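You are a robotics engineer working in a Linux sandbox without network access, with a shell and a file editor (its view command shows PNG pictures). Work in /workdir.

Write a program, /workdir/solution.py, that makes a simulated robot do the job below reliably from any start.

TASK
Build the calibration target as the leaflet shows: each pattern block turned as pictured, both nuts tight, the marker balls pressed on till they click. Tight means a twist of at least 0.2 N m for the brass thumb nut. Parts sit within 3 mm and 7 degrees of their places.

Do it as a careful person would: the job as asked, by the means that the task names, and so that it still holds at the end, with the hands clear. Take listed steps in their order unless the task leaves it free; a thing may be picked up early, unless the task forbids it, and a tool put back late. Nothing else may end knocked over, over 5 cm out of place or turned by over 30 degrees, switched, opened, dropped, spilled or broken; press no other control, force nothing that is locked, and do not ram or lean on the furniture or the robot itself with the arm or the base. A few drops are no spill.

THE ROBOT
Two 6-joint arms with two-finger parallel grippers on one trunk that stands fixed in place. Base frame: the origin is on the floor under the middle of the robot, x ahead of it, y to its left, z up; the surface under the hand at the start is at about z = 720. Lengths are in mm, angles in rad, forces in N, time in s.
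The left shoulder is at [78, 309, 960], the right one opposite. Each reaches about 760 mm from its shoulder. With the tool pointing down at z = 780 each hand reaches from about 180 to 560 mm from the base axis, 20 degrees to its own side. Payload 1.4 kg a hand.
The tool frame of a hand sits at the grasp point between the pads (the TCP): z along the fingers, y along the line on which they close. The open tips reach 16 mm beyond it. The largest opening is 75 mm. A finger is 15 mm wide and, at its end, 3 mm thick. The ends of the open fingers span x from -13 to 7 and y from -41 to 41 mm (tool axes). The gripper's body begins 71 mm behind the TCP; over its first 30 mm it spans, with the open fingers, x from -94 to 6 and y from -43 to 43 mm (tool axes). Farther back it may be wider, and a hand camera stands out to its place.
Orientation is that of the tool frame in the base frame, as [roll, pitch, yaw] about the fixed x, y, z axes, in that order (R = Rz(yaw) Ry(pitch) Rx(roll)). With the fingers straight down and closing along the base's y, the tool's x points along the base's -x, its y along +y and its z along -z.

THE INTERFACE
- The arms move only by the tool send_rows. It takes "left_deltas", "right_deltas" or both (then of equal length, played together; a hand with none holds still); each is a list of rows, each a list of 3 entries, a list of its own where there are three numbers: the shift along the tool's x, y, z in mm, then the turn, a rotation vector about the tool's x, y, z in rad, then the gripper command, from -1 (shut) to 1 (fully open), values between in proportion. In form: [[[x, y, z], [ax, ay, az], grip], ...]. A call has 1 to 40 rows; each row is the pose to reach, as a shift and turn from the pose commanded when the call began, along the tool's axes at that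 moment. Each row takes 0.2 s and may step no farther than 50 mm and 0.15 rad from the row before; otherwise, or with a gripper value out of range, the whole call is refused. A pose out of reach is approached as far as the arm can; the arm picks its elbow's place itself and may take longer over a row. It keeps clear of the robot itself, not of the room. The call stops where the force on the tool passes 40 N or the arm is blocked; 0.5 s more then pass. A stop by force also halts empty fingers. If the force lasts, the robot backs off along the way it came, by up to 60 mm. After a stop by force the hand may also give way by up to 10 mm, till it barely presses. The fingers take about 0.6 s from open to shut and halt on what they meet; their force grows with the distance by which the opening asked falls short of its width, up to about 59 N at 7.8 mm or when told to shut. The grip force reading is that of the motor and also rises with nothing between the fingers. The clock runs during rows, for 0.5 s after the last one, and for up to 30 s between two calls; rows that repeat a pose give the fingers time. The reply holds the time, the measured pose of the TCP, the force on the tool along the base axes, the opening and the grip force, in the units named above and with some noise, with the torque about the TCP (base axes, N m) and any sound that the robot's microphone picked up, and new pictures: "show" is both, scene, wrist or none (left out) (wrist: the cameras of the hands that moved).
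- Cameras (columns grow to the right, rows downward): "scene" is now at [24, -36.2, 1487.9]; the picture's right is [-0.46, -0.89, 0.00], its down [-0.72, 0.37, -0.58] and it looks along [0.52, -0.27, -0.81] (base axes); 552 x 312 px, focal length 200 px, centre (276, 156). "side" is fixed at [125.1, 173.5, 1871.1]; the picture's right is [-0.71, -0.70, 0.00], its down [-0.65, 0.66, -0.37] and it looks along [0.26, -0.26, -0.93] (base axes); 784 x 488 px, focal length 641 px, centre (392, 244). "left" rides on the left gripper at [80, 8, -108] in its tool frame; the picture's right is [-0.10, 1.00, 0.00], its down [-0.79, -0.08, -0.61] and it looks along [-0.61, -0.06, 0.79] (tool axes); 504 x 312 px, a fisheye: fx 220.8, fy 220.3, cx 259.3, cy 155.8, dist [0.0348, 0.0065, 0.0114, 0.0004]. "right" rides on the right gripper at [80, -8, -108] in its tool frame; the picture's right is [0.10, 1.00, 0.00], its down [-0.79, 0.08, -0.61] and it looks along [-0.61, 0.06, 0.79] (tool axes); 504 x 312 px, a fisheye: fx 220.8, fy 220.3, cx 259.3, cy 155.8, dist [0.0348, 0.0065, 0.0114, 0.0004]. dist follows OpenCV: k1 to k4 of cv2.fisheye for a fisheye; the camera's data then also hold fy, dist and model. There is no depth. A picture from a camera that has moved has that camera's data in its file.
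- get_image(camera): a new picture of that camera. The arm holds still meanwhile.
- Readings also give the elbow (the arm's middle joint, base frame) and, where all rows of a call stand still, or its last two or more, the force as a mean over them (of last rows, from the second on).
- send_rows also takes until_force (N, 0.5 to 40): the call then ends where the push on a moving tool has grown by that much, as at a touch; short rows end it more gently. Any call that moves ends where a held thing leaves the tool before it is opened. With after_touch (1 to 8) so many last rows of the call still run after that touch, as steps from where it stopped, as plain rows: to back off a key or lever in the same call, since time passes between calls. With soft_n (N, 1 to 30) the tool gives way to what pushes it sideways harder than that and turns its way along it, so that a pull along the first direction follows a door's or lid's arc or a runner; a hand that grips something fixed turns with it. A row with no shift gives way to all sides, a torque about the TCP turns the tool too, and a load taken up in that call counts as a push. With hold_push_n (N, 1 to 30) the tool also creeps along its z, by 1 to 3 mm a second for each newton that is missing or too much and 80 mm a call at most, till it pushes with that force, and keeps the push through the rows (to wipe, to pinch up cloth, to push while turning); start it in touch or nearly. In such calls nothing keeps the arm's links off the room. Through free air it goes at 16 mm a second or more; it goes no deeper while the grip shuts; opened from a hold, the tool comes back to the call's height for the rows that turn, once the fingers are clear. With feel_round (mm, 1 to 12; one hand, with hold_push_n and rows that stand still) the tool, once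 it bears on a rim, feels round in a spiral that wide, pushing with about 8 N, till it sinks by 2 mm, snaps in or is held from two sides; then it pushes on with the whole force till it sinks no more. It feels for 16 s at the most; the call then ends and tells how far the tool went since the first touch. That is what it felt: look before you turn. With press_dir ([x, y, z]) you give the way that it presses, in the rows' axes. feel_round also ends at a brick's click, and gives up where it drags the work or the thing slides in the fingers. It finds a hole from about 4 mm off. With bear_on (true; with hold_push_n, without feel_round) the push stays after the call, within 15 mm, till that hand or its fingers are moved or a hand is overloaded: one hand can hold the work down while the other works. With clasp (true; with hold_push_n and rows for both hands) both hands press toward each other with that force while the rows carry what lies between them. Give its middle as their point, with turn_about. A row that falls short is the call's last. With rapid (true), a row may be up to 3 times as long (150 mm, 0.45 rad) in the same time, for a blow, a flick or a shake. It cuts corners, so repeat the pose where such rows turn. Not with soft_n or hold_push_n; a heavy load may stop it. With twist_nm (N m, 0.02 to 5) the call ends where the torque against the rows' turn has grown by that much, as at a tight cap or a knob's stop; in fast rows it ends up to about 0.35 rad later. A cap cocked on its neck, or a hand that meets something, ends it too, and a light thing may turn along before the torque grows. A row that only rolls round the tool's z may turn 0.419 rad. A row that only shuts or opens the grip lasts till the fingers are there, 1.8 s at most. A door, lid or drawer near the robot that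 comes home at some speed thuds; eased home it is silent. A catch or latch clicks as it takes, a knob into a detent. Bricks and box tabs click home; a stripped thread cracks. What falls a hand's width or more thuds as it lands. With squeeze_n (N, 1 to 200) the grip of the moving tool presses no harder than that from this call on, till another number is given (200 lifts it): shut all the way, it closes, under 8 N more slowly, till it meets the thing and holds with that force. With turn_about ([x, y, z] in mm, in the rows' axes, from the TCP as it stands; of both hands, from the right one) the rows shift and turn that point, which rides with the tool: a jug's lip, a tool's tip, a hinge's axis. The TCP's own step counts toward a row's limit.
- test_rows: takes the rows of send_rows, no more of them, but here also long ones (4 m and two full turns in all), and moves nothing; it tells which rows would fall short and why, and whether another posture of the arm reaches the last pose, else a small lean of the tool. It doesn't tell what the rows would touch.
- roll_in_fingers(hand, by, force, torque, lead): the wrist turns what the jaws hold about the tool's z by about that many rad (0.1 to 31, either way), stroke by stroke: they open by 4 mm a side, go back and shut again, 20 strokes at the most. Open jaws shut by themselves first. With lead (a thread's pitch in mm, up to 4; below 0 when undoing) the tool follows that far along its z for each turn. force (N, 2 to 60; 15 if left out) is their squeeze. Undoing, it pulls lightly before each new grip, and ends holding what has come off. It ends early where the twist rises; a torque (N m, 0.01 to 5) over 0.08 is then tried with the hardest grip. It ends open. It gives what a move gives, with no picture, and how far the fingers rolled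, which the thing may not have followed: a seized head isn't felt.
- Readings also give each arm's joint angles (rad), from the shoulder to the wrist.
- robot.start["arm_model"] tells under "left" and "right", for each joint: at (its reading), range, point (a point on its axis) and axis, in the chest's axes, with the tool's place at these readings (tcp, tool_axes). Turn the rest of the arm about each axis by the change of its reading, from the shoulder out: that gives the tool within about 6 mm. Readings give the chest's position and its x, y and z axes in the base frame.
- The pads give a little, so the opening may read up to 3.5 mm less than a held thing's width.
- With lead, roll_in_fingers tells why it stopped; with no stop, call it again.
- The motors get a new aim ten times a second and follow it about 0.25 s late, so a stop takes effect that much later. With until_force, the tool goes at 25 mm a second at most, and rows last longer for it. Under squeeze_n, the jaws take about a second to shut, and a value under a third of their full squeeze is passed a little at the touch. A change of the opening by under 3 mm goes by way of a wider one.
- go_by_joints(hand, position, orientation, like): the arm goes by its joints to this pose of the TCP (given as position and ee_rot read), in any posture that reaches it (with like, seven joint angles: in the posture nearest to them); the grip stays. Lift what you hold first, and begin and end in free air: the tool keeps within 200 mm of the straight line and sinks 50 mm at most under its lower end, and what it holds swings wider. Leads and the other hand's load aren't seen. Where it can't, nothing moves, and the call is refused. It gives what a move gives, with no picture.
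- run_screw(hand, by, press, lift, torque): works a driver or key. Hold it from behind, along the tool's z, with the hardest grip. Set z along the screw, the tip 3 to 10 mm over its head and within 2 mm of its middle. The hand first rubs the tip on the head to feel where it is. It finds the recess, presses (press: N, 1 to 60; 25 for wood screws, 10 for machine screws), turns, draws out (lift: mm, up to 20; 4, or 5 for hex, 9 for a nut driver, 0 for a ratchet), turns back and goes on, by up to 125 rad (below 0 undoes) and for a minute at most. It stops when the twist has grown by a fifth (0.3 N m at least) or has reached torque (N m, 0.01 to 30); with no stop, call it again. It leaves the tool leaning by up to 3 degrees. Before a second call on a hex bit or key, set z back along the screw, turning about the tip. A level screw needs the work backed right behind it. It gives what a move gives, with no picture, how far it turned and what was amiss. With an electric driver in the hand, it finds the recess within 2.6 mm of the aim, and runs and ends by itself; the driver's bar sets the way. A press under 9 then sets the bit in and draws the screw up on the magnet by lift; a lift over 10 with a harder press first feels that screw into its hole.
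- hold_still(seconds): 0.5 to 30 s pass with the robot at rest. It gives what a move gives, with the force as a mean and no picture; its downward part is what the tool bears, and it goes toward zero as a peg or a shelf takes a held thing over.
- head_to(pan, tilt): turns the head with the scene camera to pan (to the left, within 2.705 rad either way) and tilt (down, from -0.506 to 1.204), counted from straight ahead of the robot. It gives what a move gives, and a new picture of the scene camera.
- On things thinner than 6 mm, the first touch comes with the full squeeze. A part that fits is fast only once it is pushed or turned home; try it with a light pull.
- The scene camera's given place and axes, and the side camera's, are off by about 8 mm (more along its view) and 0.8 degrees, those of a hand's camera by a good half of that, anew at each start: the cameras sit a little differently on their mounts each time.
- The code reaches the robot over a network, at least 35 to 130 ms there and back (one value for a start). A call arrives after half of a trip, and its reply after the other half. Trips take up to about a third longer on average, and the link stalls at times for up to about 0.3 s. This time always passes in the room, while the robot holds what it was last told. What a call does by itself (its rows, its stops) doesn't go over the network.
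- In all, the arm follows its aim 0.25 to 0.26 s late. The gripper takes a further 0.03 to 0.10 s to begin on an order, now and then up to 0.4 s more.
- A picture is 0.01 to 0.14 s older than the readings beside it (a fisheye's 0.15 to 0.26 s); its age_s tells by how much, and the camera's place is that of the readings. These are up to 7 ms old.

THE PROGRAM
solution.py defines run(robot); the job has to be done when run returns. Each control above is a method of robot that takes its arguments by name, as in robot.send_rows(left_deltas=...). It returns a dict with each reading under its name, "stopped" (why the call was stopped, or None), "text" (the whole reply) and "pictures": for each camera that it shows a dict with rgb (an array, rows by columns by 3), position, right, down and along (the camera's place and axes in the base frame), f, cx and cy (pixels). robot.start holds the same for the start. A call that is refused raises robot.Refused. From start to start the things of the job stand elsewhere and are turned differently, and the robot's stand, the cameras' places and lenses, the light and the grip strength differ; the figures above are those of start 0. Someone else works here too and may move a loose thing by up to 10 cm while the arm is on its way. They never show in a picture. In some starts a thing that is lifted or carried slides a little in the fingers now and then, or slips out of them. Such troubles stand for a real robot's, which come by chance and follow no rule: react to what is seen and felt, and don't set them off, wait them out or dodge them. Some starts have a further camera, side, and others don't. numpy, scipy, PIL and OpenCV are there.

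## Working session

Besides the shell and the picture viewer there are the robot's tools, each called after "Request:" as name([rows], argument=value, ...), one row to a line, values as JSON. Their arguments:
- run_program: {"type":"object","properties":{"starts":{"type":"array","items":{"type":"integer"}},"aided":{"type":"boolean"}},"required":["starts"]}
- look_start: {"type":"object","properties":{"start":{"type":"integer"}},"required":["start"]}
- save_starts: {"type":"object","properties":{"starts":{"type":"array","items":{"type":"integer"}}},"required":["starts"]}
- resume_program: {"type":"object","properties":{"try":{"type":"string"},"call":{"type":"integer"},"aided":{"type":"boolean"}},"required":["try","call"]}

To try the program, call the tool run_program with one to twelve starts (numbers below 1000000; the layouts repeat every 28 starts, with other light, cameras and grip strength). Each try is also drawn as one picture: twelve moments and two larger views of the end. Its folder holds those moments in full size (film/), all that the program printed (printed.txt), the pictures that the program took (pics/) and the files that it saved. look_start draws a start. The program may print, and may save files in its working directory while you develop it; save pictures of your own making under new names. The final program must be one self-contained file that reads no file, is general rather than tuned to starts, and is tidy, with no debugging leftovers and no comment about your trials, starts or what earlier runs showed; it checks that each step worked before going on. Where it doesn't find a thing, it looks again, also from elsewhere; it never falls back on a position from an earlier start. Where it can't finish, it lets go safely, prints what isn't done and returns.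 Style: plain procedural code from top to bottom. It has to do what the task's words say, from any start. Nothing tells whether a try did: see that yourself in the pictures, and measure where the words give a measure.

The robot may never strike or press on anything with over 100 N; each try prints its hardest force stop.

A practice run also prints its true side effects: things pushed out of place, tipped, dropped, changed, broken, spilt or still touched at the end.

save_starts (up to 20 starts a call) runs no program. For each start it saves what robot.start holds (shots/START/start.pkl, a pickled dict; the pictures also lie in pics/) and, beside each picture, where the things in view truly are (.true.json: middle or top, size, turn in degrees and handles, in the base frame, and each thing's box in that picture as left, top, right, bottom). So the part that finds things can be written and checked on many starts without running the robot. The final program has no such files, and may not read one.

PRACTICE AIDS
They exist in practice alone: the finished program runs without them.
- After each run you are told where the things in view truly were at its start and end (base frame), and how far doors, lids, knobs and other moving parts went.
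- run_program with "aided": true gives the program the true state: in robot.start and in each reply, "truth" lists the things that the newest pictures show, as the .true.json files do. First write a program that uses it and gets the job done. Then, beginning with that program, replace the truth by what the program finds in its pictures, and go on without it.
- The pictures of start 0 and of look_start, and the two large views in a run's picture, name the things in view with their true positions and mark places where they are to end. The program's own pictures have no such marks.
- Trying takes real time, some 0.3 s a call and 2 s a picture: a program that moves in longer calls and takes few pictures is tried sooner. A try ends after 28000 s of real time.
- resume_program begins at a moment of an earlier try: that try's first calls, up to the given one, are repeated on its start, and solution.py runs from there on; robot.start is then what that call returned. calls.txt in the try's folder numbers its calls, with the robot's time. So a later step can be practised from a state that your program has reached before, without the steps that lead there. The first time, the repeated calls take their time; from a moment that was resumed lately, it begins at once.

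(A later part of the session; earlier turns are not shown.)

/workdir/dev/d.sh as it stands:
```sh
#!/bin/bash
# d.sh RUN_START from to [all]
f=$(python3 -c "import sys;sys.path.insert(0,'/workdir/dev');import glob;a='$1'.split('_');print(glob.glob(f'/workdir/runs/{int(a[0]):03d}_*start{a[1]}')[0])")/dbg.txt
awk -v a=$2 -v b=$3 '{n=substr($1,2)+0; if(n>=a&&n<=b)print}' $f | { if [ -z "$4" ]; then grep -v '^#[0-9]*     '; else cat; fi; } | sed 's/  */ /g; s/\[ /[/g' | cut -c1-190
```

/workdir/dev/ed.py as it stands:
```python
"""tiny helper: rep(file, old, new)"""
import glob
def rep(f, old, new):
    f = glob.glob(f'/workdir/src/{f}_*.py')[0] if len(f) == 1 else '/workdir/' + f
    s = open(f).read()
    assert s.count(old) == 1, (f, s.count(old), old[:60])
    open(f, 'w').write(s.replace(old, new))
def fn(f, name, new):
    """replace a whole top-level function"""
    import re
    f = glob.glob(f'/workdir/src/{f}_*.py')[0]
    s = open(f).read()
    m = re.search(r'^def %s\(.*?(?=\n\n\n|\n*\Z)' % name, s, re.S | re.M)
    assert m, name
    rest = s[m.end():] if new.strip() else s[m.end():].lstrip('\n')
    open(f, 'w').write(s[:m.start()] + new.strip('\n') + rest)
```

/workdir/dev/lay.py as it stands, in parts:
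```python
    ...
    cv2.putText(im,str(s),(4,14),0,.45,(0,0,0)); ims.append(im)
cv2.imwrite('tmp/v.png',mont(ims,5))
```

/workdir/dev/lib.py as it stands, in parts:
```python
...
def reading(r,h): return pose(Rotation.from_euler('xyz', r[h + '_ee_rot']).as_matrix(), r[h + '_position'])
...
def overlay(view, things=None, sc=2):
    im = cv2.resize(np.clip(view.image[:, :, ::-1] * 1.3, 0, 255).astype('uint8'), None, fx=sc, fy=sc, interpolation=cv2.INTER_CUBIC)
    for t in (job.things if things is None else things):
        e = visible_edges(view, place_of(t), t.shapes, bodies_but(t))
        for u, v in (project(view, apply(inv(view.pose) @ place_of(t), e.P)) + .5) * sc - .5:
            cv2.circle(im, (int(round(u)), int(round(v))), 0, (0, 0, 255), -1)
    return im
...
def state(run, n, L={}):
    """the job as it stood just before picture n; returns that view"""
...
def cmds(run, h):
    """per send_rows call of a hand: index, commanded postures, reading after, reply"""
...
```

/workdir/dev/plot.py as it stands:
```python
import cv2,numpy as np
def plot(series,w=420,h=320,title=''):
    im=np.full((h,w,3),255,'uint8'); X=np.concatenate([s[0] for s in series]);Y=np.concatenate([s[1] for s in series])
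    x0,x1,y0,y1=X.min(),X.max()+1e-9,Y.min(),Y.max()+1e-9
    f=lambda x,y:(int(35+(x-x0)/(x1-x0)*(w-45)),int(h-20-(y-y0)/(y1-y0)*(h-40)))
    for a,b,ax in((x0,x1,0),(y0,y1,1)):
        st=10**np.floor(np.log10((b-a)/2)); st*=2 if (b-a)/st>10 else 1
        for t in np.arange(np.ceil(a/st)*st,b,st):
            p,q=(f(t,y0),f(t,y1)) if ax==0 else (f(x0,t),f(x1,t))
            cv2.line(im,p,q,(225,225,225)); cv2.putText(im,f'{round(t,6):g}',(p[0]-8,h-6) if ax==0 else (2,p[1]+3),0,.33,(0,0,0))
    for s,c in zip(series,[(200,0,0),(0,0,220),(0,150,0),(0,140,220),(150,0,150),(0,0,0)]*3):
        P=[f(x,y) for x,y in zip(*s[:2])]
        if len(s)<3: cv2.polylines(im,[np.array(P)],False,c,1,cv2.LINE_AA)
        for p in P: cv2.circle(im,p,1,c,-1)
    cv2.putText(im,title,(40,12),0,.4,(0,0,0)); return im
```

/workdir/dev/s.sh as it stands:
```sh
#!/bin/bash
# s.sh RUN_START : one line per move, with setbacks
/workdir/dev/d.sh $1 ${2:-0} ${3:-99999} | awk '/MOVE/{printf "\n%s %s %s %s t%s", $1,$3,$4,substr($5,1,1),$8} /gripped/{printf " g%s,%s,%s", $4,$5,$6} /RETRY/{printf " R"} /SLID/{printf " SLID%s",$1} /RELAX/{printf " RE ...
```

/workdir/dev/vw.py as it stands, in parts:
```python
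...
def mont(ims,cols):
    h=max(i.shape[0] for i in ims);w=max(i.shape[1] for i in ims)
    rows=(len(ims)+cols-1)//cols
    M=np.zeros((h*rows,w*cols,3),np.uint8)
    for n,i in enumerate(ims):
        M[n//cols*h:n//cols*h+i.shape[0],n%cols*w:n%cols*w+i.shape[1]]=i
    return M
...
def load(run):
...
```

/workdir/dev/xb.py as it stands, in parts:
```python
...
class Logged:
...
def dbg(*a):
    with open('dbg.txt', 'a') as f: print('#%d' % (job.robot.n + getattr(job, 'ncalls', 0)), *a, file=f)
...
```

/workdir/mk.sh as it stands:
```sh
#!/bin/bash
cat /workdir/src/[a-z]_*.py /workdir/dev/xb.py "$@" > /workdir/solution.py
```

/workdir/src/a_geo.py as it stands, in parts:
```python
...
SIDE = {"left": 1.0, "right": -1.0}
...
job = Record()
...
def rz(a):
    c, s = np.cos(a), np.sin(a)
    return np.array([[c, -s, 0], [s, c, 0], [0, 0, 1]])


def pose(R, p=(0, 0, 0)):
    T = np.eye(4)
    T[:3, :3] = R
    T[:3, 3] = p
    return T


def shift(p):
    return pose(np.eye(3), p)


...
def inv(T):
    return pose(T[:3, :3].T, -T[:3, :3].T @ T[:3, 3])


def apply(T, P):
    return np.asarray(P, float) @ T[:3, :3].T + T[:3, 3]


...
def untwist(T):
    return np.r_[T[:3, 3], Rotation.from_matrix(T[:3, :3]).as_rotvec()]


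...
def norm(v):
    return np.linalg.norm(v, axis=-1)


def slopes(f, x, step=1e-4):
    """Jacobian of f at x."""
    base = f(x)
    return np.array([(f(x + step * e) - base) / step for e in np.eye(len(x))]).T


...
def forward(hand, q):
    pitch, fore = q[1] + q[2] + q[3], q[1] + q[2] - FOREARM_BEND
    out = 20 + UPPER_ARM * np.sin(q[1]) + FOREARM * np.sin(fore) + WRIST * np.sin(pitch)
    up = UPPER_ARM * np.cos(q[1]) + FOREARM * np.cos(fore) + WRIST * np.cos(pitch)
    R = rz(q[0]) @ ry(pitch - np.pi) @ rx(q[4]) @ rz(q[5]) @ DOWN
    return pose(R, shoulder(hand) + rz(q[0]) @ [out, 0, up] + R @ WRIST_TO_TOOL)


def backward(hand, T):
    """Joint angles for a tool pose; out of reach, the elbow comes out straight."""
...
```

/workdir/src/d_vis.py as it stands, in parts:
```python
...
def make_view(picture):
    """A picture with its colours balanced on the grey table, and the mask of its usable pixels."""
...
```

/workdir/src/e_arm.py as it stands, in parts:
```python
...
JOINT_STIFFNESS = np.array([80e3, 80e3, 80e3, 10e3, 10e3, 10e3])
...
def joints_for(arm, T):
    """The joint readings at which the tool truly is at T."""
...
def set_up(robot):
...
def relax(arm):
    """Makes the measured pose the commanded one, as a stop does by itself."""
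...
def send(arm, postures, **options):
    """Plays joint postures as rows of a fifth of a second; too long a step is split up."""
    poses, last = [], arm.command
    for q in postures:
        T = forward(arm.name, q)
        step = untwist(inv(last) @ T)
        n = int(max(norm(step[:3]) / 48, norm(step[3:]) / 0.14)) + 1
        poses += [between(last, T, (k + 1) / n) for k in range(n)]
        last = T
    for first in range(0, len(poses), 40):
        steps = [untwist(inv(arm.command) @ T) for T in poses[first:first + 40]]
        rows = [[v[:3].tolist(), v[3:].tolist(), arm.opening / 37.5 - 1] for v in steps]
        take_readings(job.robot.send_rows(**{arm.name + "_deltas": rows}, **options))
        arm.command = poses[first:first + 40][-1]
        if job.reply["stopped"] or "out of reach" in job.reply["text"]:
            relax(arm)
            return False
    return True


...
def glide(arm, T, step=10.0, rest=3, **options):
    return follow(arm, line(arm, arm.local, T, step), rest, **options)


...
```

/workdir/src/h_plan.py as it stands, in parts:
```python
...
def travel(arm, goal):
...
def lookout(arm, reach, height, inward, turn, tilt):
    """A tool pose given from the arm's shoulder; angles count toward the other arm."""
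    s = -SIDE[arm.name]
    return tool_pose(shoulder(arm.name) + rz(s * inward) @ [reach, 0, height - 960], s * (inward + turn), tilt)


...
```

```bash
cd /workdir && dev/d.sh 25_10 104 160 | cut -c1-70; echo; dev/d.sh 25_10 464 530 | cut -c1-70;  echo; dev/d.sh 25_1 127 175 | cut -c1-70; dev/d.sh 25_1 98 99 | cut -c100-
```

```text
#104 sits [0.3 -0.1 -1. 0.1 0.4 0. ]
#104 MOVE nut brass right 0.48 tilt 26 [456.9 -272.3 -0. ] -> [430. 13
#111 grip miss [0.3 -0.3 -0.5 -0.3 0.3 -0.2]
#111 grip miss [0.3 -0.3 -0.5 -0.3 0.3 -0.2]
#113 gripped 23.2 [0.8 -0.1 -0.3 0.1 -0.3 -0.4]
#118 at [-1.3 -3.3 19.7 -0.8 0.5 -0. ] [4. 4. -1.] None
#120 at [-1.1 -0.7 20.8 0.1 0. -0. ] [-2. -1. -2.] None
#122 at [0.1 0.8 21.3 0.4 -0.4 -0. ] [-2. -1. 0.] None
#124 at [3.2 4.7 13.5 1. -0.8 0.1] [-1. -1. 2.] None
#124 RETRY nut
#127 at [-3.3 -2.2 22.3 -0.6 0.5 -0.1] [-3. -4. -0.] None
#129 at [-0.3 0.7 21.6 -0.1 0. -0.1] [-3. -2. 1.] None
#131 at [1. 2. 19.3 0.2 -0.3 -0.1] [-0. -0. 1.] None
#133 at [0.8 1.5 12.2 0.4 -0.5 0.1] [1. 2. 6.] None
#133 RETRY nut
#136 at [-0.3 -1.1 23.1 -0.6 0.4 -0. ] [-4. -4. 2.] None
#138 at [1.4 1.1 20.6 -0.1 0.2 0. ] [-1. -1. 1.] None
#140 at [0.6 0.2 15.3 -0.1 0.2 0. ] [0. 0. 1.] None
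#142 at [1.7 1.3 12.2 0.4 -0.2 -0.1] [-2. -1. 4.] None
#142 RETRY nut
#145 at [-2.3 -3.2 22.6 -0.6 0.5 -0.2] [-3. -4. 0.] None
#147 at [-2. -3. 15.3 -0.4 0.3 0. ] [0. 1. 0.] None
#149 at [-1.7 -2.5 15.5 -0.4 0.3 0. ] [-2. -3. -0.] None
#151 at [1.4 1.3 12.2 0.8 -0.7 0. ] [1. 1. 2.] None
#151 RETRY nut
#154 at [-2.2 -0.6 24.9 -0.1 0.2 0.1] [-4. -4. 0.] None
#156 at [-3.5 -1.7 16.6 -0.8 0.9 0.1] [-2. -2. -0.] None
#158 at [-0.1 2.3 13.8 0.1 -0.4 0.1] [2. 2. 0.] None
#160 at [0.5 3.1 12.1 0.5 -0.6 0. ] [4. 3. 4.] None
#160 RETRY nut

#464 sits [0. 0.3 -1. -0.6 0.1 -0.3]
#464 MOVE block white right 0.7 tilt 9 [261.6 -212.3 -155.7] -> [380.1
#471 grip miss [0.5 -1.6 1.2 0.4 0.2 0.3]
#473 grip miss [0.4 -1.7 1.4 0.4 0.1 0.1]
#477 gripped 30.9 [-0. 0.2 1.5 0. 0.3 0.2]
#483 at [0.1 0.1 24.3 -0.3 -0.5 -0.3] [3. 3. -1.] None
#485 at [-0.3 0.2 15. 0.1 -0.9 0. ] [2. 3. -0.] None
#487 at [-0. 3.6 20.1 0.7 -0.5 0.5] [-4. -6. 1.] None
#489 at [-0.8 3.5 7.9 -0.2 1. 0.6] [-0. 0. 4.] None
#489 RETRY block
#492 at [-2.2 0.4 18.1 0.3 0.2 0.3] [4. 5. -1.] None
#494 at [-1.5 -0.4 17.9 0.3 0.1 0.2] [-1. -1. -1.] None
#496 at [2.8 3.4 22. 1.1 -0.5 0. ] [-3. -3. 1.] None
#498 at [4.3 2.8 8.1 0.1 -0.7 0. ] [1. 3. 4.] None
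#498 RETRY block
#501 at [1.6 0.3 20.7 0.1 -0.1 -0.2] [3. 4. -1.] None
#503 at [1.5 0.5 17.9 0.1 -0. -0.2] [2. 2. -1.] None
#505 at [0.5 1.3 14.9 0.3 -0.8 -0.2] [-1. -1. -1.] None
#507 at [1.7 5.1 8.1 0.6 -0.6 -0. ] [1. 0. 3.] None
#507 RETRY block
#510 at [-2.8 -0.3 19.6 -0.2 -0.1 0.3] [2. 2. -1.] None
#512 at [-0.5 -1.6 19.7 -0. -0.7 0.3] [-1. -0. -1.] None
#514 at [4. 2.3 19.1 1.1 -0. -0. ] [-4. -4. 1.] None
#516 at [3. -0.6 8.6 0. 0. -0.3] [1. 1. 3.] None
#516 RETRY block
#519 at [-2.4 -1.5 17.7 0.3 0.6 -0.1] [3. 4. -0.] None
#521 at [0.8 2.5 23.8 0.7 -0.4 0. ] [-0. -2. -0.] None
#523 at [-1. 1. 15.7 0.6 -0.9 0.1] [-2. -4. -0.] None
#525 at [-0.5 -0.1 7.4 -0.7 -0.4 0. ] [-1. -3. 2.] None
#525 RETRY block
#528 at [-0.2 2.5 21.7 0.5 -0.5 0.1] [-1. -0. 1.] None
#530 at [-0.7 -1. 14.7 -0. -0.2 0.1] [-3. -2. 1.] None

#127 sits [-0.4 0.5 -0.6 -0. -0.7 0.1]
#127 MOVE nut brass right 0.35 tilt 26 [518.4 -249.6 -0. ] -> [436.1 8
#133 grip miss [-1.1 -1. -0.6 -0.1 0.4 -0.1]
#133 grip miss [-1.1 -1. -0.6 -0.1 0.4 -0.1]
#135 gripped 23.0 [-0.7 -0.2 -0.9 -0.2 -0.2 -0.3]
#140 at [-1.7 -0.5 25.5 -0.2 0.3 0.2] [0. -0. 0.] None
#142 at [-0.6 0.4 20.9 0. -0.1 0.1] [-0. -1. 1.] None
#144 at [0.2 1.2 15.7 -0.1 -0.3 0.1] [1. -1. 1.] None
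#146 at [0.1 1.2 12.1 0. -0.2 -0. ] [1. -0. 5.] None
#146 RETRY nut
#149 at [-1.9 -1.6 23.3 -0.3 0.4 -0. ] [-2. -0. 0.] None
#151 at [-0.6 -0.3 21.7 -0.1 0.2 -0. ] [-1. -1. 1.] None
#153 at [0.8 1.1 15.1 0.1 -0.1 -0.1] [0. 1. 1.] None
#155 at [1.3 1.3 12.2 0.4 -0.3 -0.1] [0. -0. 4.] None
#155 RETRY nut
#158 at [-0.5 -1.1 24.7 -0.2 0.5 -0.3] [-1. -2. 0.] None
#160 at [0.2 -0.7 18.4 -0.4 0.3 -0.1] [-2. -2. 1.] None
#162 at [2.5 1.6 14.1 0. -0.3 0.1] [-0. -0. 0.] None
#164 at [3.9 3.4 12.2 0.4 -0.5 0. ] [1. 2. 4.] None
#164 RETRY nut
#167 at [-1. -0.9 27. -0.4 0.4 0.2] [2. 3. -1.] None
#169 at [-2.4 -1.9 18.9 -0.2 -0.2 0.2] [3. 2. -1.] None
#171 at [-0.6 0.5 19.5 0.5 -0.3 0.2] [2. 2. -1.] None
#173 at [0.6 2. 12.2 0.8 -0.8 0. ] [-4. -3. 2.] None
#173 RETRY nut
t the robot's body; short by 3.0 mm and 0.0 rad)
```

```bash
cd /workdir && export OMP_NUM_THREADS=1 OPENBLAS_NUM_THREADS=1; cat >> dev/lib.py <<'E'
def tau_of(r, h):
    q = backward(h, reading(r, h)); T = forward(h, q)
    J = slopes(lambda x: np.r_[forward(h, x)[:3, 3], T[:3, :3] @ untwist(inv(T) @ forward(h, x))[3:]], q)
    return J.T @ np.r_[r.get(h + '_mean force', r[h + '_wrist_force']), 1e3 * np.array(r[h + '_torque'])]
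def I(x): return ' '.join('%d' % v for v in np.round(x))
E
cat > tmp/j.py <<'E'
exec(open('dev/lib.py').read())
run,h,i0,i1=sys.argv[1:]; T=cmds(run,h)
for a,b in zip(T,T[1:]):
    if int(i0)<=b[0]<=int(i1):
        print(b[0],len(b[1]),'dc',I(1e3*(b[1][-1]-a[1][-1])),'| dq',I(1e3*(b[2]-a[2])),'| lag',I(1e3*(b[1][-1]-b[2])),'| t/K',I(1e3*tau_of(b[3],h)/JOINT_STIFFNESS), '| dC',I((forward(h,b[1][-1])-forward(h,a[1][-1]))[:3,3]),'dP',I((forward(h,b[2])-forward(h,a[2]))[:3,3]))
E
python3 tmp/j.py 25_10 right 478 531; python3 - <<'E'
exec(open('dev/lib.py').read())
L=load('25_10'); print(L[484]['r']['text'])
E
```

```text
478 7 dc -2 -93 -13 101 4 -1 | dq 0 -87 -11 99 0 -1 | lag -3 -12 -7 6 0 1 | t/K 0 7 6 5 -1 1 | dC 0 0 21 dP -1 0 19
479 40 dc 554 873 -1791 830 210 2002 | dq 548 845 -1781 823 202 1999 | lag 3 16 -17 13 8 4 | t/K -5 8 16 119 -11 -12 | dC 117 284 65 dP 124 284 72
480 14 dc 42 88 -25 -72 16 154 | dq 45 91 -33 -62 21 155 | lag 1 13 -9 3 3 3 | t/K 0 -7 -6 -25 -8 6 | dC -5 24 -37 dP -6 25 -36
482 8 dc 2 -30 84 -83 0 3 | dq 0 -2 58 -65 0 1 | lag 3 -16 17 -15 4 4 | t/K 0 -8 -15 -106 -2 14 | dC 1 3 -6 dP 0 1 -14
484 8 dc -4 10 12 -21 11 7 | dq 0 -2 40 -42 4 4 | lag -1 -4 -11 6 11 7 | t/K -4 -4 -12 -96 -10 11 | dC 0 0 -8 dP -1 0 -9
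486 6 dc -5 27 -37 22 11 3 | dq -3 7 -31 22 12 6 | lag -3 16 -16 7 10 3 | t/K 2 9 18 129 -2 -15 | dC 1 0 -4 dP 1 2 4
488 14 dc -4 35 16 -37 -1 -4 | dq -3 31 -10 -12 6 1 | lag -4 21 9 -18 3 -2 | t/K 4 -22 -12 -11 2 -1 | dC 0 -3 -21 dP 1 0 -13
490 6 dc 7 -61 -67 103 -3 2 | dq 3 -20 -52 81 0 -1 | lag 0 -20 -5 4 0 1 | t/K -1 7 2 -15 -3 1 | dC 0 5 47 dP -2 0 23
491 6 dc -7 -27 111 -97 -12 -9 | dq -3 -26 95 -84 -9 -5 | lag -5 -22 11 -9 -2 -3 | t/K 0 -9 -23 -176 0 24 | dC 3 -5 -14 dP 1 -3 -11
493 5 dc -1 13 -18 6 -7 -2 | dq -2 -4 9 -6 -2 0 | lag -4 -5 -16 3 -7 -5 | t/K 2 12 12 56 13 -9 | dC 2 0 -2 dP 1 -1 0
495 7 dc 0 22 -15 -4 -5 -3 | dq 0 0 -14 -4 -3 -1 | lag -3 16 -17 2 -10 -6 | t/K 3 13 21 145 14 -17 | dC 1 1 -7 dP 4 4 4
497 15 dc 2 36 21 -38 -6 -2 | dq 0 30 -2 -24 -6 -2 | lag -2 22 7 -11 -9 -7 | t/K 2 -30 -22 -65 4 8 | dC -3 -3 -23 dP 1 0 -14
499 6 dc -1 -64 -60 94 9 7 | dq 0 -19 -48 76 -1 0 | lag -3 -23 -5 7 1 0 | t/K 8 4 -1 -34 23 5 | dC 3 5 47 dP -1 -1 21
500 6 dc 8 5 45 -41 8 -3 | dq 3 0 30 -26 4 0 | lag 1 -17 10 -7 4 -3 | t/K -3 -8 -17 -126 -8 18 | dC -6 1 -14 dP -3 0 -8
502 6 dc 4 8 3 -9 0 -1 | dq 2 3 7 -11 -2 -2 | lag 3 -11 5 -5 6 -2 | t/K -2 -1 -7 -67 -6 11 | dC -2 1 -5 dP 0 1 -3
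504 7 dc 4 10 7 -16 -1 0 | dq 3 0 14 -15 1 1 | lag 5 -1 -1 -6 3 -3 | t/K -3 5 7 46 -9 -5 | dC -2 1 -7 dP -1 1 -3
506 11 dc -2 42 -19 -10 7 3 | dq 2 20 -10 -17 3 0 | lag 1 21 -10 0 8 1 | t/K -2 -16 -9 -11 -7 3 | dC 0 0 -16 dP 1 3 -7
508 6 dc 2 -62 -45 84 -8 -1 | dq 1 -26 -35 72 -1 1 | lag 2 -15 -19 12 1 -1 | t/K 1 12 6 -4 5 -1 | dC 2 2 42 dP -2 -2 21
509 6 dc -12 -1 57 -41 3 6 | dq -7 -5 47 -37 0 2 | lag -4 -10 -9 7 4 3 | t/K 3 -2 -9 -80 12 4 | dC 1 -8 -14 dP 1 -5 -9
511 6 dc -7 8 -1 -8 3 1 | dq -5 1 -2 1 1 5 | lag -6 -4 -8 -2 6 0 | t/K 3 5 4 14 10 -7 | dC 3 -1 -4 dP 2 -1 0
513 8 dc -4 28 -21 1 10 -1 | dq -6 10 -16 -10 12 0 | lag -4 14 -13 9 4 -2 | t/K 0 15 26 182 -3 -26 | dC 1 0 -9 dP 4 3 -1
515 14 dc 6 17 48 -50 -12 -4 | dq 2 14 19 -25 -2 -4 | lag 0 18 16 -16 -6 -2 | t/K -1 -25 -18 -52 -7 5 | dC -4 -3 -20 dP -2 -1 -11
517 6 dc -3 -59 -68 97 6 2 | dq -1 -17 -56 83 -1 2 | lag -2 -25 4 -2 1 -2 | t/K 2 21 26 152 6 -18 | dC 4 4 46 dP 0 -2 22
518 6 dc 14 -2 60 -58 -1 -2 | dq 9 -12 68 -59 3 -4 | lag 3 -15 -4 -1 -3 0 | t/K -4 -4 -17 -147 -12 19 | dC -7 3 -14 dP -6 1 -11
520 5 dc 5 10 -12 -1 -11 -2 | dq 4 2 -26 10 -10 -1 | lag 3 -7 10 -12 -4 -1 | t/K -3 6 8 47 -6 -3 | dC 1 2 -2 dP 2 4 6
522 10 dc 1 19 15 -20 -3 -1 | dq 2 2 31 -29 -1 1 | lag 3 10 -6 -3 -7 -3 | t/K -4 5 13 104 -9 -8 | dC -2 -2 -13 dP -2 -1 -9
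524 12 dc -3 47 -25 -4 5 1 | dq 0 27 -16 -4 -2 -1 | lag 0 29 -15 -4 1 -2 | t/K -5 -7 5 85 -13 -6 | dC 0 -1 -17 dP 1 0 -9
526 6 dc 3 -72 -38 88 -1 2 | dq 2 -24 -39 72 -3 -1 | lag 1 -19 -15 12 3 1 | t/K 1 8 5 7 1 1 | dC 0 2 45 dP -2 -2 22
527 6 dc -13 37 30 -47 13 5 | dq -9 10 5 -26 13 4 | lag -3 8 10 -9 3 2 | t/K 3 -5 -2 9 7 -5 | dC 2 -5 -26 dP 4 1 -6
529 7 dc -5 23 -22 11 1 3 | dq -3 10 10 -7 -1 3 | lag -5 21 -22 10 4 2 | t/K 3 6 11 84 8 -15 | dC 2 -2 -6 dP 0 -3 -7
531 6 dc -3 22 -30 9 3 0 | dq -4 32 -44 19 4 3 | lag -4 12 -7 0 4 -1 | t/K 3 8 16 118 8 -20 | dC 2 1 -4 dP 3 1 -5
clock: 1001.0
left_position: [316.9, 325.3, 949.3]
left_ee_rot: [-3.116, 0.117, 2.981]
left_wrist_force: [1.6, -0.2, 0.0]
left_mean force: [1.5, -0.3, 0.22]
left_torque: [0.04, -0.02, 0.02]
left_finger_gap: 40.0
left_grasp_force: 0.0
left_joint angles: [-0.091, 0.016, 0.0, 1.918, 1.1, 1.517, -0.25]
left_elbow: [84.0, 301.9, 1223.9]
right_position: [379.7, 102.6, 779.3]
right_ee_rot: [-3.12, 0.19, -1.505]
right_wrist_force: [2.2, 2.7, -0.5]
right_mean force: [2.98, 2.95, -0.79]
right_torque: [-0.05, 0.02, -0.03]
right_finger_gap: 30.9
right_grasp_force: 50.4
right_joint angles: [0.92, 1.148, 0.0, 0.838, 0.997, 1.463, -0.707]
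right_elbow: [217.9, -92.0, 1067.9]
right joints allow a turn about the tool's z of: [2.793, -1.222]
chest position: [0.2, -0.0, 960.1]
chest axes: [[1.0, 0.0, 0.0], [0.0, 1.0, 0.0], [0.0, 0.0, 1.0]]
head pan, tilt: [0.002, 1.049]
```

```bash
cd /workdir && export OMP_NUM_THREADS=1 OPENBLAS_NUM_THREADS=1; cat > tmp/a.py <<'E'
exec(open('dev/lib.py').read())
D=pickle.load(open('tmp/moves.pkl','rb'))
np.set_printoptions(precision=1)
for s in (0,1,10,24,26):
  for h in SIDE:
    S=[d for d in D if d['s']==s and d['h']==h and abs(d['F'][2])<2 and not 22<d['gap']<24.2 and len(d['Q'])>5 and np.allclose(d['Q'][-1],d['Q'][-3]) and d['q'][2]>1.3]
    out=[]
    for j in range(6):
        dq=np.array([d['Q'][-1,j]-d['Q'][max(-9,-len(d['Q'])),j] for d in S]); lag=1e3*np.array([d['Q'][-1,j]-d['q'][j] for d in S]); mv=np.array([abs(d['q'][j]-d['q0'][j]) for d in S])
        p,m=lag[(dq>.008)&(mv>.005)],lag[(dq<-.008)&(mv>.005)]
        out.append('%.0f/%.0f±%.0f'%(np.median(m),np.median(p),np.r_[p-np.median(p),m-np.median(m)].std()) if len(p) and len(m) else '-')
    print(s,h,len(S),*out)
L=load('25_10')
for i in (482,484,486,491,493):
    r=L[i]['r']; print(I(1e3*backward('right',reading(r,'right'))),r['right_joint angles'], I(1e3*backward('right',make_view(L[i+1]['r']['pictures']['right']).pose@inv(make_view(L[0]['r']['pictures']['right']).pose)@reading(L[0]['r'],'right'))), [k for k in L[i+1]['r']][:4])
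E
python3 tmp/a.py 2>&1 | sed 's/  */ /g'
```

```text
0 left 4 -9/4±1 - - 4/5±1 -8/4±2 -5/5±4
0 right 311 -3/5±2 -13/10±3 -7/3±4 -10/5±6 -7/6±2 -7/0±4
1 left 109 -2/4±2 -10/12±5 -8/3±6 -4/1±5 -7/1±2 -8/2±3
1 right 122 -7/1±3 -12/9±4 -2/11±6 -9/-2±5 -5/5±2 -2/7±3
10 left 56 -5/4±2 -12/10±3 -9/5±5 -6/6±5 -6/5±3 -6/7±3
10 right 253 -6/2±2 -12/9±3 -9/3±4 -5/7±5 -4/7±3 -4/6±3
24 left 93 -2/3±3 -9/10±4 -7/6±4 -5/0±4 -6/5±2 -4/4±4
24 right 149 -4/4±3 -13/11±4 -6/7±6 -6/1±5 -5/5±2 -5/4±3
26 left 68 -3/4±2 -8/10±4 -5/4±5 -4/4±5 -5/5±3 -6/2±3
26 right 121 -4/2±2 -13/11±3 -6/7±4 -5/2±4 -5/6±2 -6/5±3
920 1148 802 1036 104 702 [0.92, 1.147, 0.0, 0.803, 1.037, 1.466, -0.702] 918 1150 801 1039 105 704 ['stopped', 'text', 'taken', 'pictures']
920 1147 842 995 108 706 [0.92, 1.148, 0.0, 0.838, 0.997, 1.463, -0.707] 917 1149 839 998 108 710 ['stopped', 'text', 'taken', 'pictures']
917 1154 811 1017 119 712 [0.916, 1.154, 0.0, 0.812, 1.018, 1.45, -0.712] 914 1154 813 1017 120 715 ['stopped', 'text', 'taken', 'pictures']
914 1139 844 1001 116 708 [0.915, 1.136, 0.0, 0.85, 0.997, 1.454, -0.707] 912 1138 848 1000 117 711 ['stopped', 'text', 'taken', 'pictures']
913 1135 852 995 114 707 [0.913, 1.136, 0.0, 0.852, 0.997, 1.457, -0.707] 910 1138 850 998 114 711 ['stopped', 'text', 'taken', 'pictures']
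```

```bash
cd /workdir && export OMP_NUM_THREADS=1 OPENBLAS_NUM_THREADS=1; cat dev/plot.py | head -20; cat > tmp/a.py <<'E'
exec(open('dev/lib.py').read())
D=pickle.load(open('tmp/moves.pkl','rb'))
np.set_printoptions(precision=2)
Lg=np.array([4,11,6,5,5.5,5])*1e-3
R=[]
for d in D:
    if not(abs(d['F'][2])<2 and abs(d['Fa'][2])<2 and not 22<d['gap']<24.2 and len(d['Q'])>4 and np.allclose(d['Q'][-1],d['Q'][-3])): continue
    dq=d['q']-d['q0']; dl=d['Q'][-1]-d['Q'][max(-9,-len(d['Q']))]
    if len(d['Q'])>16: 
        if np.abs(dl[1:4]).min()<.015: continue
        sg=np.sign(dl)
    else:
        if np.abs(dq[1:4]).min()<.005: continue
        sg=np.sign(dq)
    aim=d['q']+Lg*sg; h=d['h']; A,C=forward(h,aim),forward(h,d['Q'][-1]); Rr=rz(-aim[0])
    e=np.r_[Rr@(A-C)[:3,3], 1e3*Rr@C[:3,:3]@untwist(inv(C)@A)[3:]]
    k=max(i for i in range(len(d['Q'])) if not np.allclose(d['Q'][i],d['Q'][-1])); B=forward(h,d['Q'][k])
    v=np.r_[Rr@(C-B)[:3,3],1e3*Rr@B[:3,:3]@untwist(inv(B)@C)[3:]]
    R.append(np.r_[e,v,d['q'][2],len(d['Q']),1e3*(aim-d['Q'][-1])])
R=np.array(R)
for name,m in (('far',R[:,12]<1.2),('near',R[:,12]>1.2),('near short',(R[:,12]>1.2)&(R[:,13]<=16)),('near long',(R[:,12]>1.2)&(R[:,13]>16))):
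    S=R[m]; print(name,len(S),'mean',S[:,:6].mean(0),'sd',S[:,:6].std(0),'joint sd',S[:,14:].std(0))
    print(np.corrcoef(S[:,[0,2,4,6,8,10]].T)[:3])
print(np.histogram(R[:,4],np.arange(-16,17,2))[0])
E
python3 tmp/a.py 2>&1 | sed 's/  */ /g'
```

```text
import cv2,numpy as np
def plot(series,w=420,h=320,title=''):
    im=np.full((h,w,3),255,'uint8'); X=np.concatenate([s[0] for s in series]);Y=np.concatenate([s[1] for s in series])
    x0,x1,y0,y1=X.min(),X.max()+1e-9,Y.min(),Y.max()+1e-9
    f=lambda x,y:(int(35+(x-x0)/(x1-x0)*(w-45)),int(h-20-(y-y0)/(y1-y0)*(h-40)))
    for a,b,ax in((x0,x1,0),(y0,y1,1)):
        st=10**np.floor(np.log10((b-a)/2)); st*=2 if (b-a)/st>10 else 1
        for t in np.arange(np.ceil(a/st)*st,b,st):
            p,q=(f(t,y0),f(t,y1)) if ax==0 else (f(x0,t),f(x1,t))
            cv2.line(im,p,q,(225,225,225)); cv2.putText(im,f'{round(t,6):g}',(p[0]-8,h-6) if ax==0 else (2,p[1]+3),0,.33,(0,0,0))
    for s,c in zip(series,[(200,0,0),(0,0,220),(0,150,0),(0,140,220),(150,0,150),(0,0,0)]*3):
        P=[f(x,y) for x,y in zip(*s[:2])]
        if len(s)<3: cv2.polylines(im,[np.array(P)],False,c,1,cv2.LINE_AA)
        for p in P: cv2.circle(im,p,1,c,-1)
    cv2.putText(im,title,(40,12),0,.4,(0,0,0)); return im
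far 258 mean [-0.08 0.19 -0.36 0.31 1.72 1.21] sd [1.49 1.28 2.29 3.69 5.98 4.07] joint sd [ 2.45 6.84 13.13 8.59 4.3 4.03]
[[ 1. 0.61 -0.72 0.38 0.06 -0.31]
 [ 0.61 1. -0.75 0.39 -0.17 -0.1 ]
 [-0.72 -0.75 1. -0.53 0. 0.27]]
near 636 mean [-0.87 0.13 -0.28 0.1 2.63 0.72] sd [1.41 1.31 1.48 4.44 5.07 4.61] joint sd [3.35 4.3 5.68 5.47 4.83 5.14]
[[ 1. 0.5 -0.72 -0.26 0.14 0.06]
 [ 0.5 1. -0.62 -0.34 -0.06 0.3 ]
 [-0.72 -0.62 1. 0.3 -0.08 -0.16]]
near short 557 mean [-0.87 0.1 -0.25 0.01 2.71 0.69] sd [1.45 1.35 1.5 4.58 5.14 4.76] joint sd [3.44 4.34 5.75 5.53 4.91 5.27]
[[ 1. 0.51 -0.73 -0.27 0.13 0.05]
 [ 0.51 1. -0.62 -0.35 -0.06 0.3 ]
 [-0.73 -0.62 1. 0.31 -0.07 -0.14]]
near long 79 mean [-0.82 0.3 -0.45 0.69 2.07 0.95] sd [1.03 1.05 1.34 3.24 4.48 3.41] joint sd [2.6 3.88 4.95 4.83 4.19 4.08]
[[ 1. 0.35 -0.6 -0.19 0.29 0.16]
 [ 0.35 1. -0.66 -0.16 0.02 0.28]
 [-0.6 -0.66 1. 0.23 -0.1 -0.42]]
[ 1 2 5 5 27 49 88 133 125 111 121 97 54 41 18 10]
```

```bash
cd /workdir && cat > dev/fails.py <<'E'
import sys,re,glob,numpy as np
for f in sorted(glob.glob(f'runs/{int(sys.argv[1]):03d}_*/dbg.txt')):
    cur=None; out=[]; last=None
    for l in open(f):
        if ' MOVE ' in l: w=l.split(); out.append([f'{w[0]} {w[2]} {w[3]} {w[4][0]}{w[7]}'])
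        m=re.match(r'#\d+ +at \[(.*?)\]',l)
        if m: last=np.array(m.group(1).split(),float)
        if 'RETRY' in l: out[-1].append(last[:3])
    for o in out:
        if len(o)>1: print(f.split('/')[1][9:],o[0],len(o)-1,*[','.join('%.1f'%x for x in v) for v in sorted(o[1:],key=lambda v:np.hypot(*v[:2]))[:5]])
E
python3 dev/fails.py 25
```

```text
0 #109 bar white r9 1 1.6,-0.3,25.3
0 #428 block white r34 77 0.4,-0.0,7.9 0.4,0.1,7.9 0.3,0.3,8.0 -0.4,0.2,7.9 -0.2,0.4,7.9
1 #127 nut brass r26 12 0.6,0.9,12.2 0.1,1.2,12.1 -1.3,-0.1,10.9 -0.7,-1.6,13.9 1.3,1.3,12.2
1 #743 post blue l34 1 2.2,-0.2,19.4
1 #781 post blue l17 1 -2.3,1.9,5.4
10 #104 nut brass r26 8 1.1,0.6,15.4 0.8,1.5,12.2 1.4,1.3,12.2 1.7,1.3,12.2 2.1,-0.7,12.1
10 #464 block white r9 11 -0.5,-0.1,7.4 -1.3,2.2,8.0 2.8,-0.7,8.5 -0.8,2.9,8.1 3.0,-0.6,8.6
10 #596 block orange r17 1 1.7,1.9,8.3
10 #701 block yellow r26 66 0.1,-0.0,5.1 0.0,0.2,5.0 -0.2,0.1,5.0 0.2,-0.2,5.1 0.2,0.2,5.2
24 #104 bar white l17 1 2.5,-0.7,25.2
24 #402 block green r17 3 0.6,1.2,7.7 0.6,2.1,7.9 -2.3,0.8,8.7
24 #495 block white r17 1 2.1,1.2,7.9
24 #555 block purple r26 11 0.5,0.2,7.9 -0.4,-0.4,2.7 -0.4,-0.7,2.8 1.0,2.7,8.3 4.0,0.8,8.5
26 #147 nut brass r17 1 0.4,1.2,10.7
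26 #465 block green l9 1 1.3,-2.3,8.1
26 #532 block orange r9 2 -0.9,-3.3,7.1 1.6,3.7,7.1
26 #604 block yellow r9 1 -2.1,-2.4,7.6
26 #661 post red l34 2 2.5,-2.9,18.8 3.2,-3.7,21.3
26 #735 post blue l41 11 0.1,-0.4,19.2 2.7,-2.7,22.2 3.2,-3.6,22.2 5.3,-4.0,21.5 3.4,-7.1,21.1
```

```bash
cd /workdir && export OMP_NUM_THREADS=1 OPENBLAS_NUM_THREADS=1; dev/d.sh 25_24 731 738 a | cut -c1-70;  dev/d.sh 25_24 412 417 a | cut -c1-70; echo; dev/d.sh 25_1 893 908 a | grep -v rack| cut -c1-70; echo; dev/d.sh 25_10 673 678 a | cut -c1-70; echo;  dev/d.sh 25_26 51 55 a | cut -c1-90; echo; dev/d.sh 25_26 866 870 a | cut -c1-70; cat > tmp/a.py <<'E'
exec(open('dev/lib.py').read())
L=load('25_24'); print([(i,L[i]['r']['clock'],L[i]['r']['right_finger_gap'],L[i]['r'].get('heard'),L[i]['r']['right_position']) for i in range(732,740) if 'clock' in L[i]['r']])
ims=[]
for run,n in (('25_24',417),('25_1',903),('25_10',678),('25_26',54),('25_26',758),('25_26',870)):
    v=state(run,n); im=overlay(v,[t for t in job.things if t.local is not None],1.3); cv2.putText(im,f'{run} {n}',(5,16),0,.5,(0,255,255)); ims.append(im)
cv2.imwrite('tmp/v.png',mont(ims,3))
E
python3 tmp/a.py
```

```text
#732 plate 0.91/211 [441.9 21.7 718.1 -0.2 0.1 0.4]
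#732 level 0.94/85 [-0.1 -0. -2. -0. 0. -0. ]
#732 grip miss [-0.7 -0.1 -1.1 0.1 -0.2 0.1]
#734 plate 0.89/219 [441.9 21.2 718.1 -0.4 0.2 0.4]
#734 level 0.82/58 [0.7 0.3 -0.1 -0.1 0.1 -0. ]
#734 gripped 24.4 [0.8 0.5 0.2 -0.1 0.1 -0.2]
#737 plate 0.91/474 [440.8 22.8 719.3 0. 0.3 1. ]
#737 level 0.94/66 [-0. 0.1 -0.4 -0.5 -0.3 0. ]
#738 SETBACK the level has slipped out
#412 plate 0.93/97 [441.8 23. 717.3 -0.3 0.2 0.9]
#412 block 0.76/143 [-0.2 0.3 -1.7 -0.1 -0.1 -0. ]
#412 block 0.65/122 [0.1 -0. -0.1 -0. 0. -0. ]
#412 block 0.64/120 [-0.1 -0.1 0. 0. 0. -0.1]
#412 block 0.65/122 [-0.1 0.1 -0. 0. -0. -0.2]
#414 plate 0.92/97 [441.7 22.8 717.5 -0.3 0.1 0.9]
#414 block 0.71/113 [-0. 0.5 0. -0.3 -0.1 1. ]
#414 gripped 31.1 [-0.1 1.4 2. -0.1 -0.2 0.9]
#417 rack 0.90/64 [422. 394.9 725.1 0.5 -0.1 3.4]
#417 plate 0.36/186 [442.7 26.5 722.8 0.3 -0.6 1.7]
#417 block 0.74/111 [0. -0.7 -1.3 -0.8 0.5 -0.1]
#417 block 0.78/114 [-0.1 -0.4 -1.7 -2.4 0.8 0.1]
#417 SETBACK the plate doesn't show where it was

#894 plate 0.95/262 [442.7 -0.2 720. -0. 0.1 -0.5]
#894 ball 0.71/46 [0.2 -0.1 -0. -0.1 -0.7 -0. ]
#894 ball 0.71/45 [1.1 -0.4 -0.5 -0.5 -2.2 0. ]
#894 at [0.3 -1.8 17.4 -0.1 -0.4 -0.1] [-1. 1. 2.] None
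#896 plate 0.92/286 [442.9 -0.3 719.8 -0. 0.1 -0.5]
#896 ball 0.71/47 [0.1 -0.1 -0. -0.1 -0.7 0. ]
#896 ball 0.72/46 [1. -0.3 -0.4 -0.4 -2.4 -0. ]
#896 at [1. -0.8 11.4 0. -0.4 0. ] [-0. -1. 1.] None
#897 !! heard: snap
#898 plate 0.87/335 [442.8 -0.5 719.8 -0.1 0.1 -0.6]
#898 ball 0.72/47 [0.2 -0.1 0. -0.1 -0.6 0. ]
#898 ball 0.71/46 [0.9 -0.3 -0.4 -0.4 -2. 0. ]
#898 at [0.8 0.1 -0.6 -0.1 -0.1 0. ] [-1. -0. 2.] snap
#900 plate 0.88/336 [442.6 -0.5 720. -0.1 0.2 -0.6]
#900 ball 0.72/46 [0.2 -0.1 -0. -0.2 -0.5 0. ]
#900 ball 0.70/45 [1.2 -0.4 -0.6 -0.3 -2. 0. ]
#900 at [0.9 -0. -0.7 -0.2 -0.1 -0. ] [0. -1. 5.] None
#903 plate 0.94/237 [443.1 -0.6 720.7 -0.2 -0. -0.6]
#903 ball 0.45/29 [0.1 0.1 -0. -0.8 -0.2 -0. ]
#903 sits [0.1 0.1 -0. -0.8 -0.2 -0. ]
#903 SETBACK the ball doesn't sit right
#904 MOVE ball pearl left 0.34 tilt 17 [509.7 59. -15.6] -> [509.7 59.
#906 plate 0.98/165 [442.2 -2.4 720. -0.2 -0.1 -0.9]
#906 ball 0.59/29 [1.7 -0.4 0.1 -0. 0. -0. ]
#908 plate 0.85/237 [441.3 -2.2 719.7 -0.1 0. -0.8]
#908 ball 0.43/24 [2.2 -0.4 0.1 -0. 0. -0. ]
#908 SETBACK the ball doesn't show where it was

#673 plate 0.87/452 [438. 47. 721.7 -0.1 -0.1 1.9]
#673 block 0.91/93 [-0.4 -0. -1.3 0. 0.3 -0.1]
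#673 sits [-0.4 -0. -1.3 0. 0.3 -0.1]
#673 MOVE block yellow right 0.37 tilt 17 [575.1 -157.6 -101. ] -> [38
#676 plate 1.00/63 [438.1 48. 717.6 -0.4 0.1 1.8]
#676 block 1.00/148 [2.4 -1.7 -1.7 0.1 -0.1 0.1]
#676 block 0.84/124 [0.1 0. -0. -0. -0. 0. ]
#676 block 0.78/116 [0. -0. -0.1 -0. 0. 0. ]
#676 block 0.84/124 [-0. 0. -0. 0. 0. 0.]
#678 plate 1.00/64 [437.7 48.5 716.8 -0.3 0.1 2.2]
#678 block 0.00/0 [0. 0. 0. 0. 0. 0.]
#678 block 0.18/26 [-1.8 11.7 -1. -0. 0. 1.3]
#678 block 0.16/13 [0.3 0.4 -0. -0. 0. 4.1]
#678 block 0.19/30 [-6.8 10.6 0.1 -0. 0. -9.4]
#678 search block yellow [] []
#678 SETBACK the yellow block has moved

#51 plate 0.00/0 [550.2 -54.7 720. -0. -0. -0.6]
#51 nut 1.00/64 [-0.1 -0. -0.2 -0. 0. -0. ]
#51 MOVE block green left 0.62 tilt 17 [380. -21.7 142.8] -> [295. -90.7 720. ] clock 116.
#54 rack 0.97/291 [487.2 235.6 720.3 0. 0.2 -3.6]
#54 plate 0.94/460 [550.4 -56.1 720.4 -0.3 -0. -0.7]
#54 block 0.00/0 [0. 0. 0. 0. 0. 0.]
#54 block 0.97/132 [-0. -1.2 -0.7 0.2 -0. -7.7]
#54 block 0.17/22 [-3.6 -0.8 -0.1 0. 0. -3.8]
#54 search block green [0.47] [418.6 59.3 720. 0. 0. 142.1]
#54 SETBACK the green block has moved
#55 MOVE block green left 0.55 tilt 9 [418.6 59.3 142.1] -> [370. 134.3 720. ] clock 130.3

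#866 plate 0.82/197 [435.3 -45.9 720.4 -0.1 0.3 -1.8]
#866 post 0.73/24 [-0. -0. -0. 0. -0. -0.]
#866 post 0.97/32 [-0.2 -0.1 -3.4 0. 0.8 -0. ]
#866 SLID
#866 at [0.1 -0.4 19.2 -0.5 -0.5 -0.1] [-0. -0. 2.] None
#866 RETRY post
#867 SETBACK the post doesn't go in
#870 plate 0.93/78 [435.4 -45.9 720. -0.2 0.2 -1.3]
#870 post 0.88/58 [0. 0. 0.1 -0. 0. -0. ]
#870 SETBACK the plate doesn't show where it was
[(733, 1406.1, 24.4, None, [475.9, -155.4, 746.5]), (735, 1408.4, 24.4, None, [474.2, -156.3, 762.3]), (736, 1413.8, 24.4, None, [506.0, 4.6, 799.4]), (738, 1416.1, 0.0, None, [508.3, 6.1, 785.6]), (739, 1417.4, 10.1, None, [508.4, 5.6, 783.5])]
```

View /workdir/tmp/v.png

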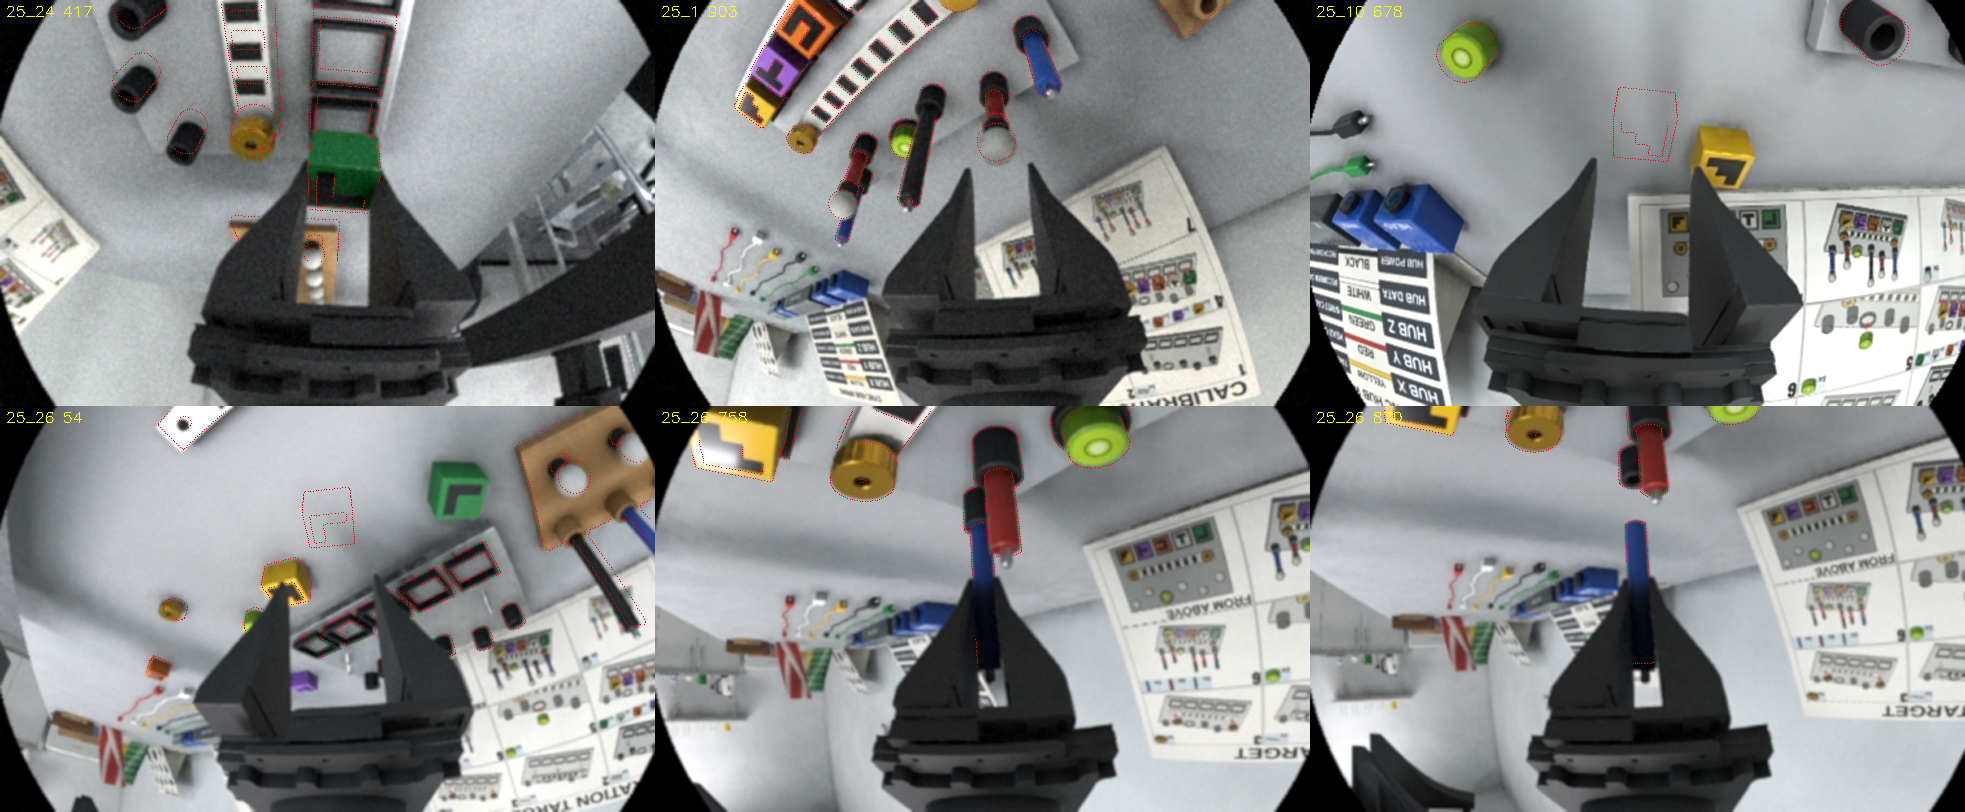

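```bash
cd /workdir
cat > dev/x14.py <<'E'
LAG = np.array([4, 11, 6, 5, 5.5, 5]) * 1e-3
def nudge2(arm, T, mode):
    start = backward(arm.name, arm.command); tip = [0, 0, 28]
    change = joints_for(arm, T) - arm.joints
    if mode >= 2 and mode != 4:
        J = slopes(lambda q: apply(forward(arm.name, q), tip), arm.joints)
        change = np.zeros(6); change[[1, 3, 4]] = np.linalg.solve(J[:, [1, 3, 4]], apply(T, tip) - apply(arm.local, tip))
    if mode == 4:
        change = backward(arm.name, shift(apply(T, tip) - apply(arm.local, tip)) @ arm.command) - start
    extra = np.zeros(6)
    if mode in (1, 3):
        extra = np.where(np.abs(change) > 0.0012, np.sign(change) * LAG - arm.play, 0)
    n = int(norm((T - arm.local)[:3, 3]) / 2) + 1
    return send(arm, [start + extra + change * min(k / n, 1) for k in range(1, n + 4)])
_send = send
def send(arm, postures, **o):
    last = backward(arm.name, arm.command)
    for q in postures:
        arm.play = np.clip(getattr(arm, 'play', 0) + q - last, -LAG, LAG); last = q
    return _send(arm, postures, **o)
def run(robot):
    global JOINT_LAG
    JOINT_LAG = LAG
    set_up(Logged(robot)); rng = np.random.default_rng(int(robot.start['left_position'][0] * 10)); out = []
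    arm = job.arms['right']
    for trial in range(9):
        r, t = rng.uniform(360, 450), rng.choice([.15, .3, .45]); r += 200 * t
        T = lookout(arm, r, 815, rng.uniform(0, .3), rng.uniform(-.8, .8), t)
        travel(arm, shift(Z * 60) @ T)
        for mode in rng.permutation(5):
            T2 = shift([*rng.normal(0, 1.5, 2), 0]) @ T
            glide(arm, shift(Z * 32) @ T, 10, rest=0); glide(arm, shift(Z * 14) @ T2, 4); row = []
            for up in (14, 8, 3, 2.5, -0.5):
                if up < 14: nudge2(arm, shift(Z * up) @ T2, mode)
                row.append(rz(-arm.joints[0]) @ (apply(arm.local, [0, 0, 28]) - apply(shift(Z * up) @ T2, [0, 0, 28])))
            out.append((mode, arm.joints[2], row))
    pickle.dump(out, open('out.pkl', 'wb'))
E
./mk.sh dev/x14.py
```

```text
(no output)
```

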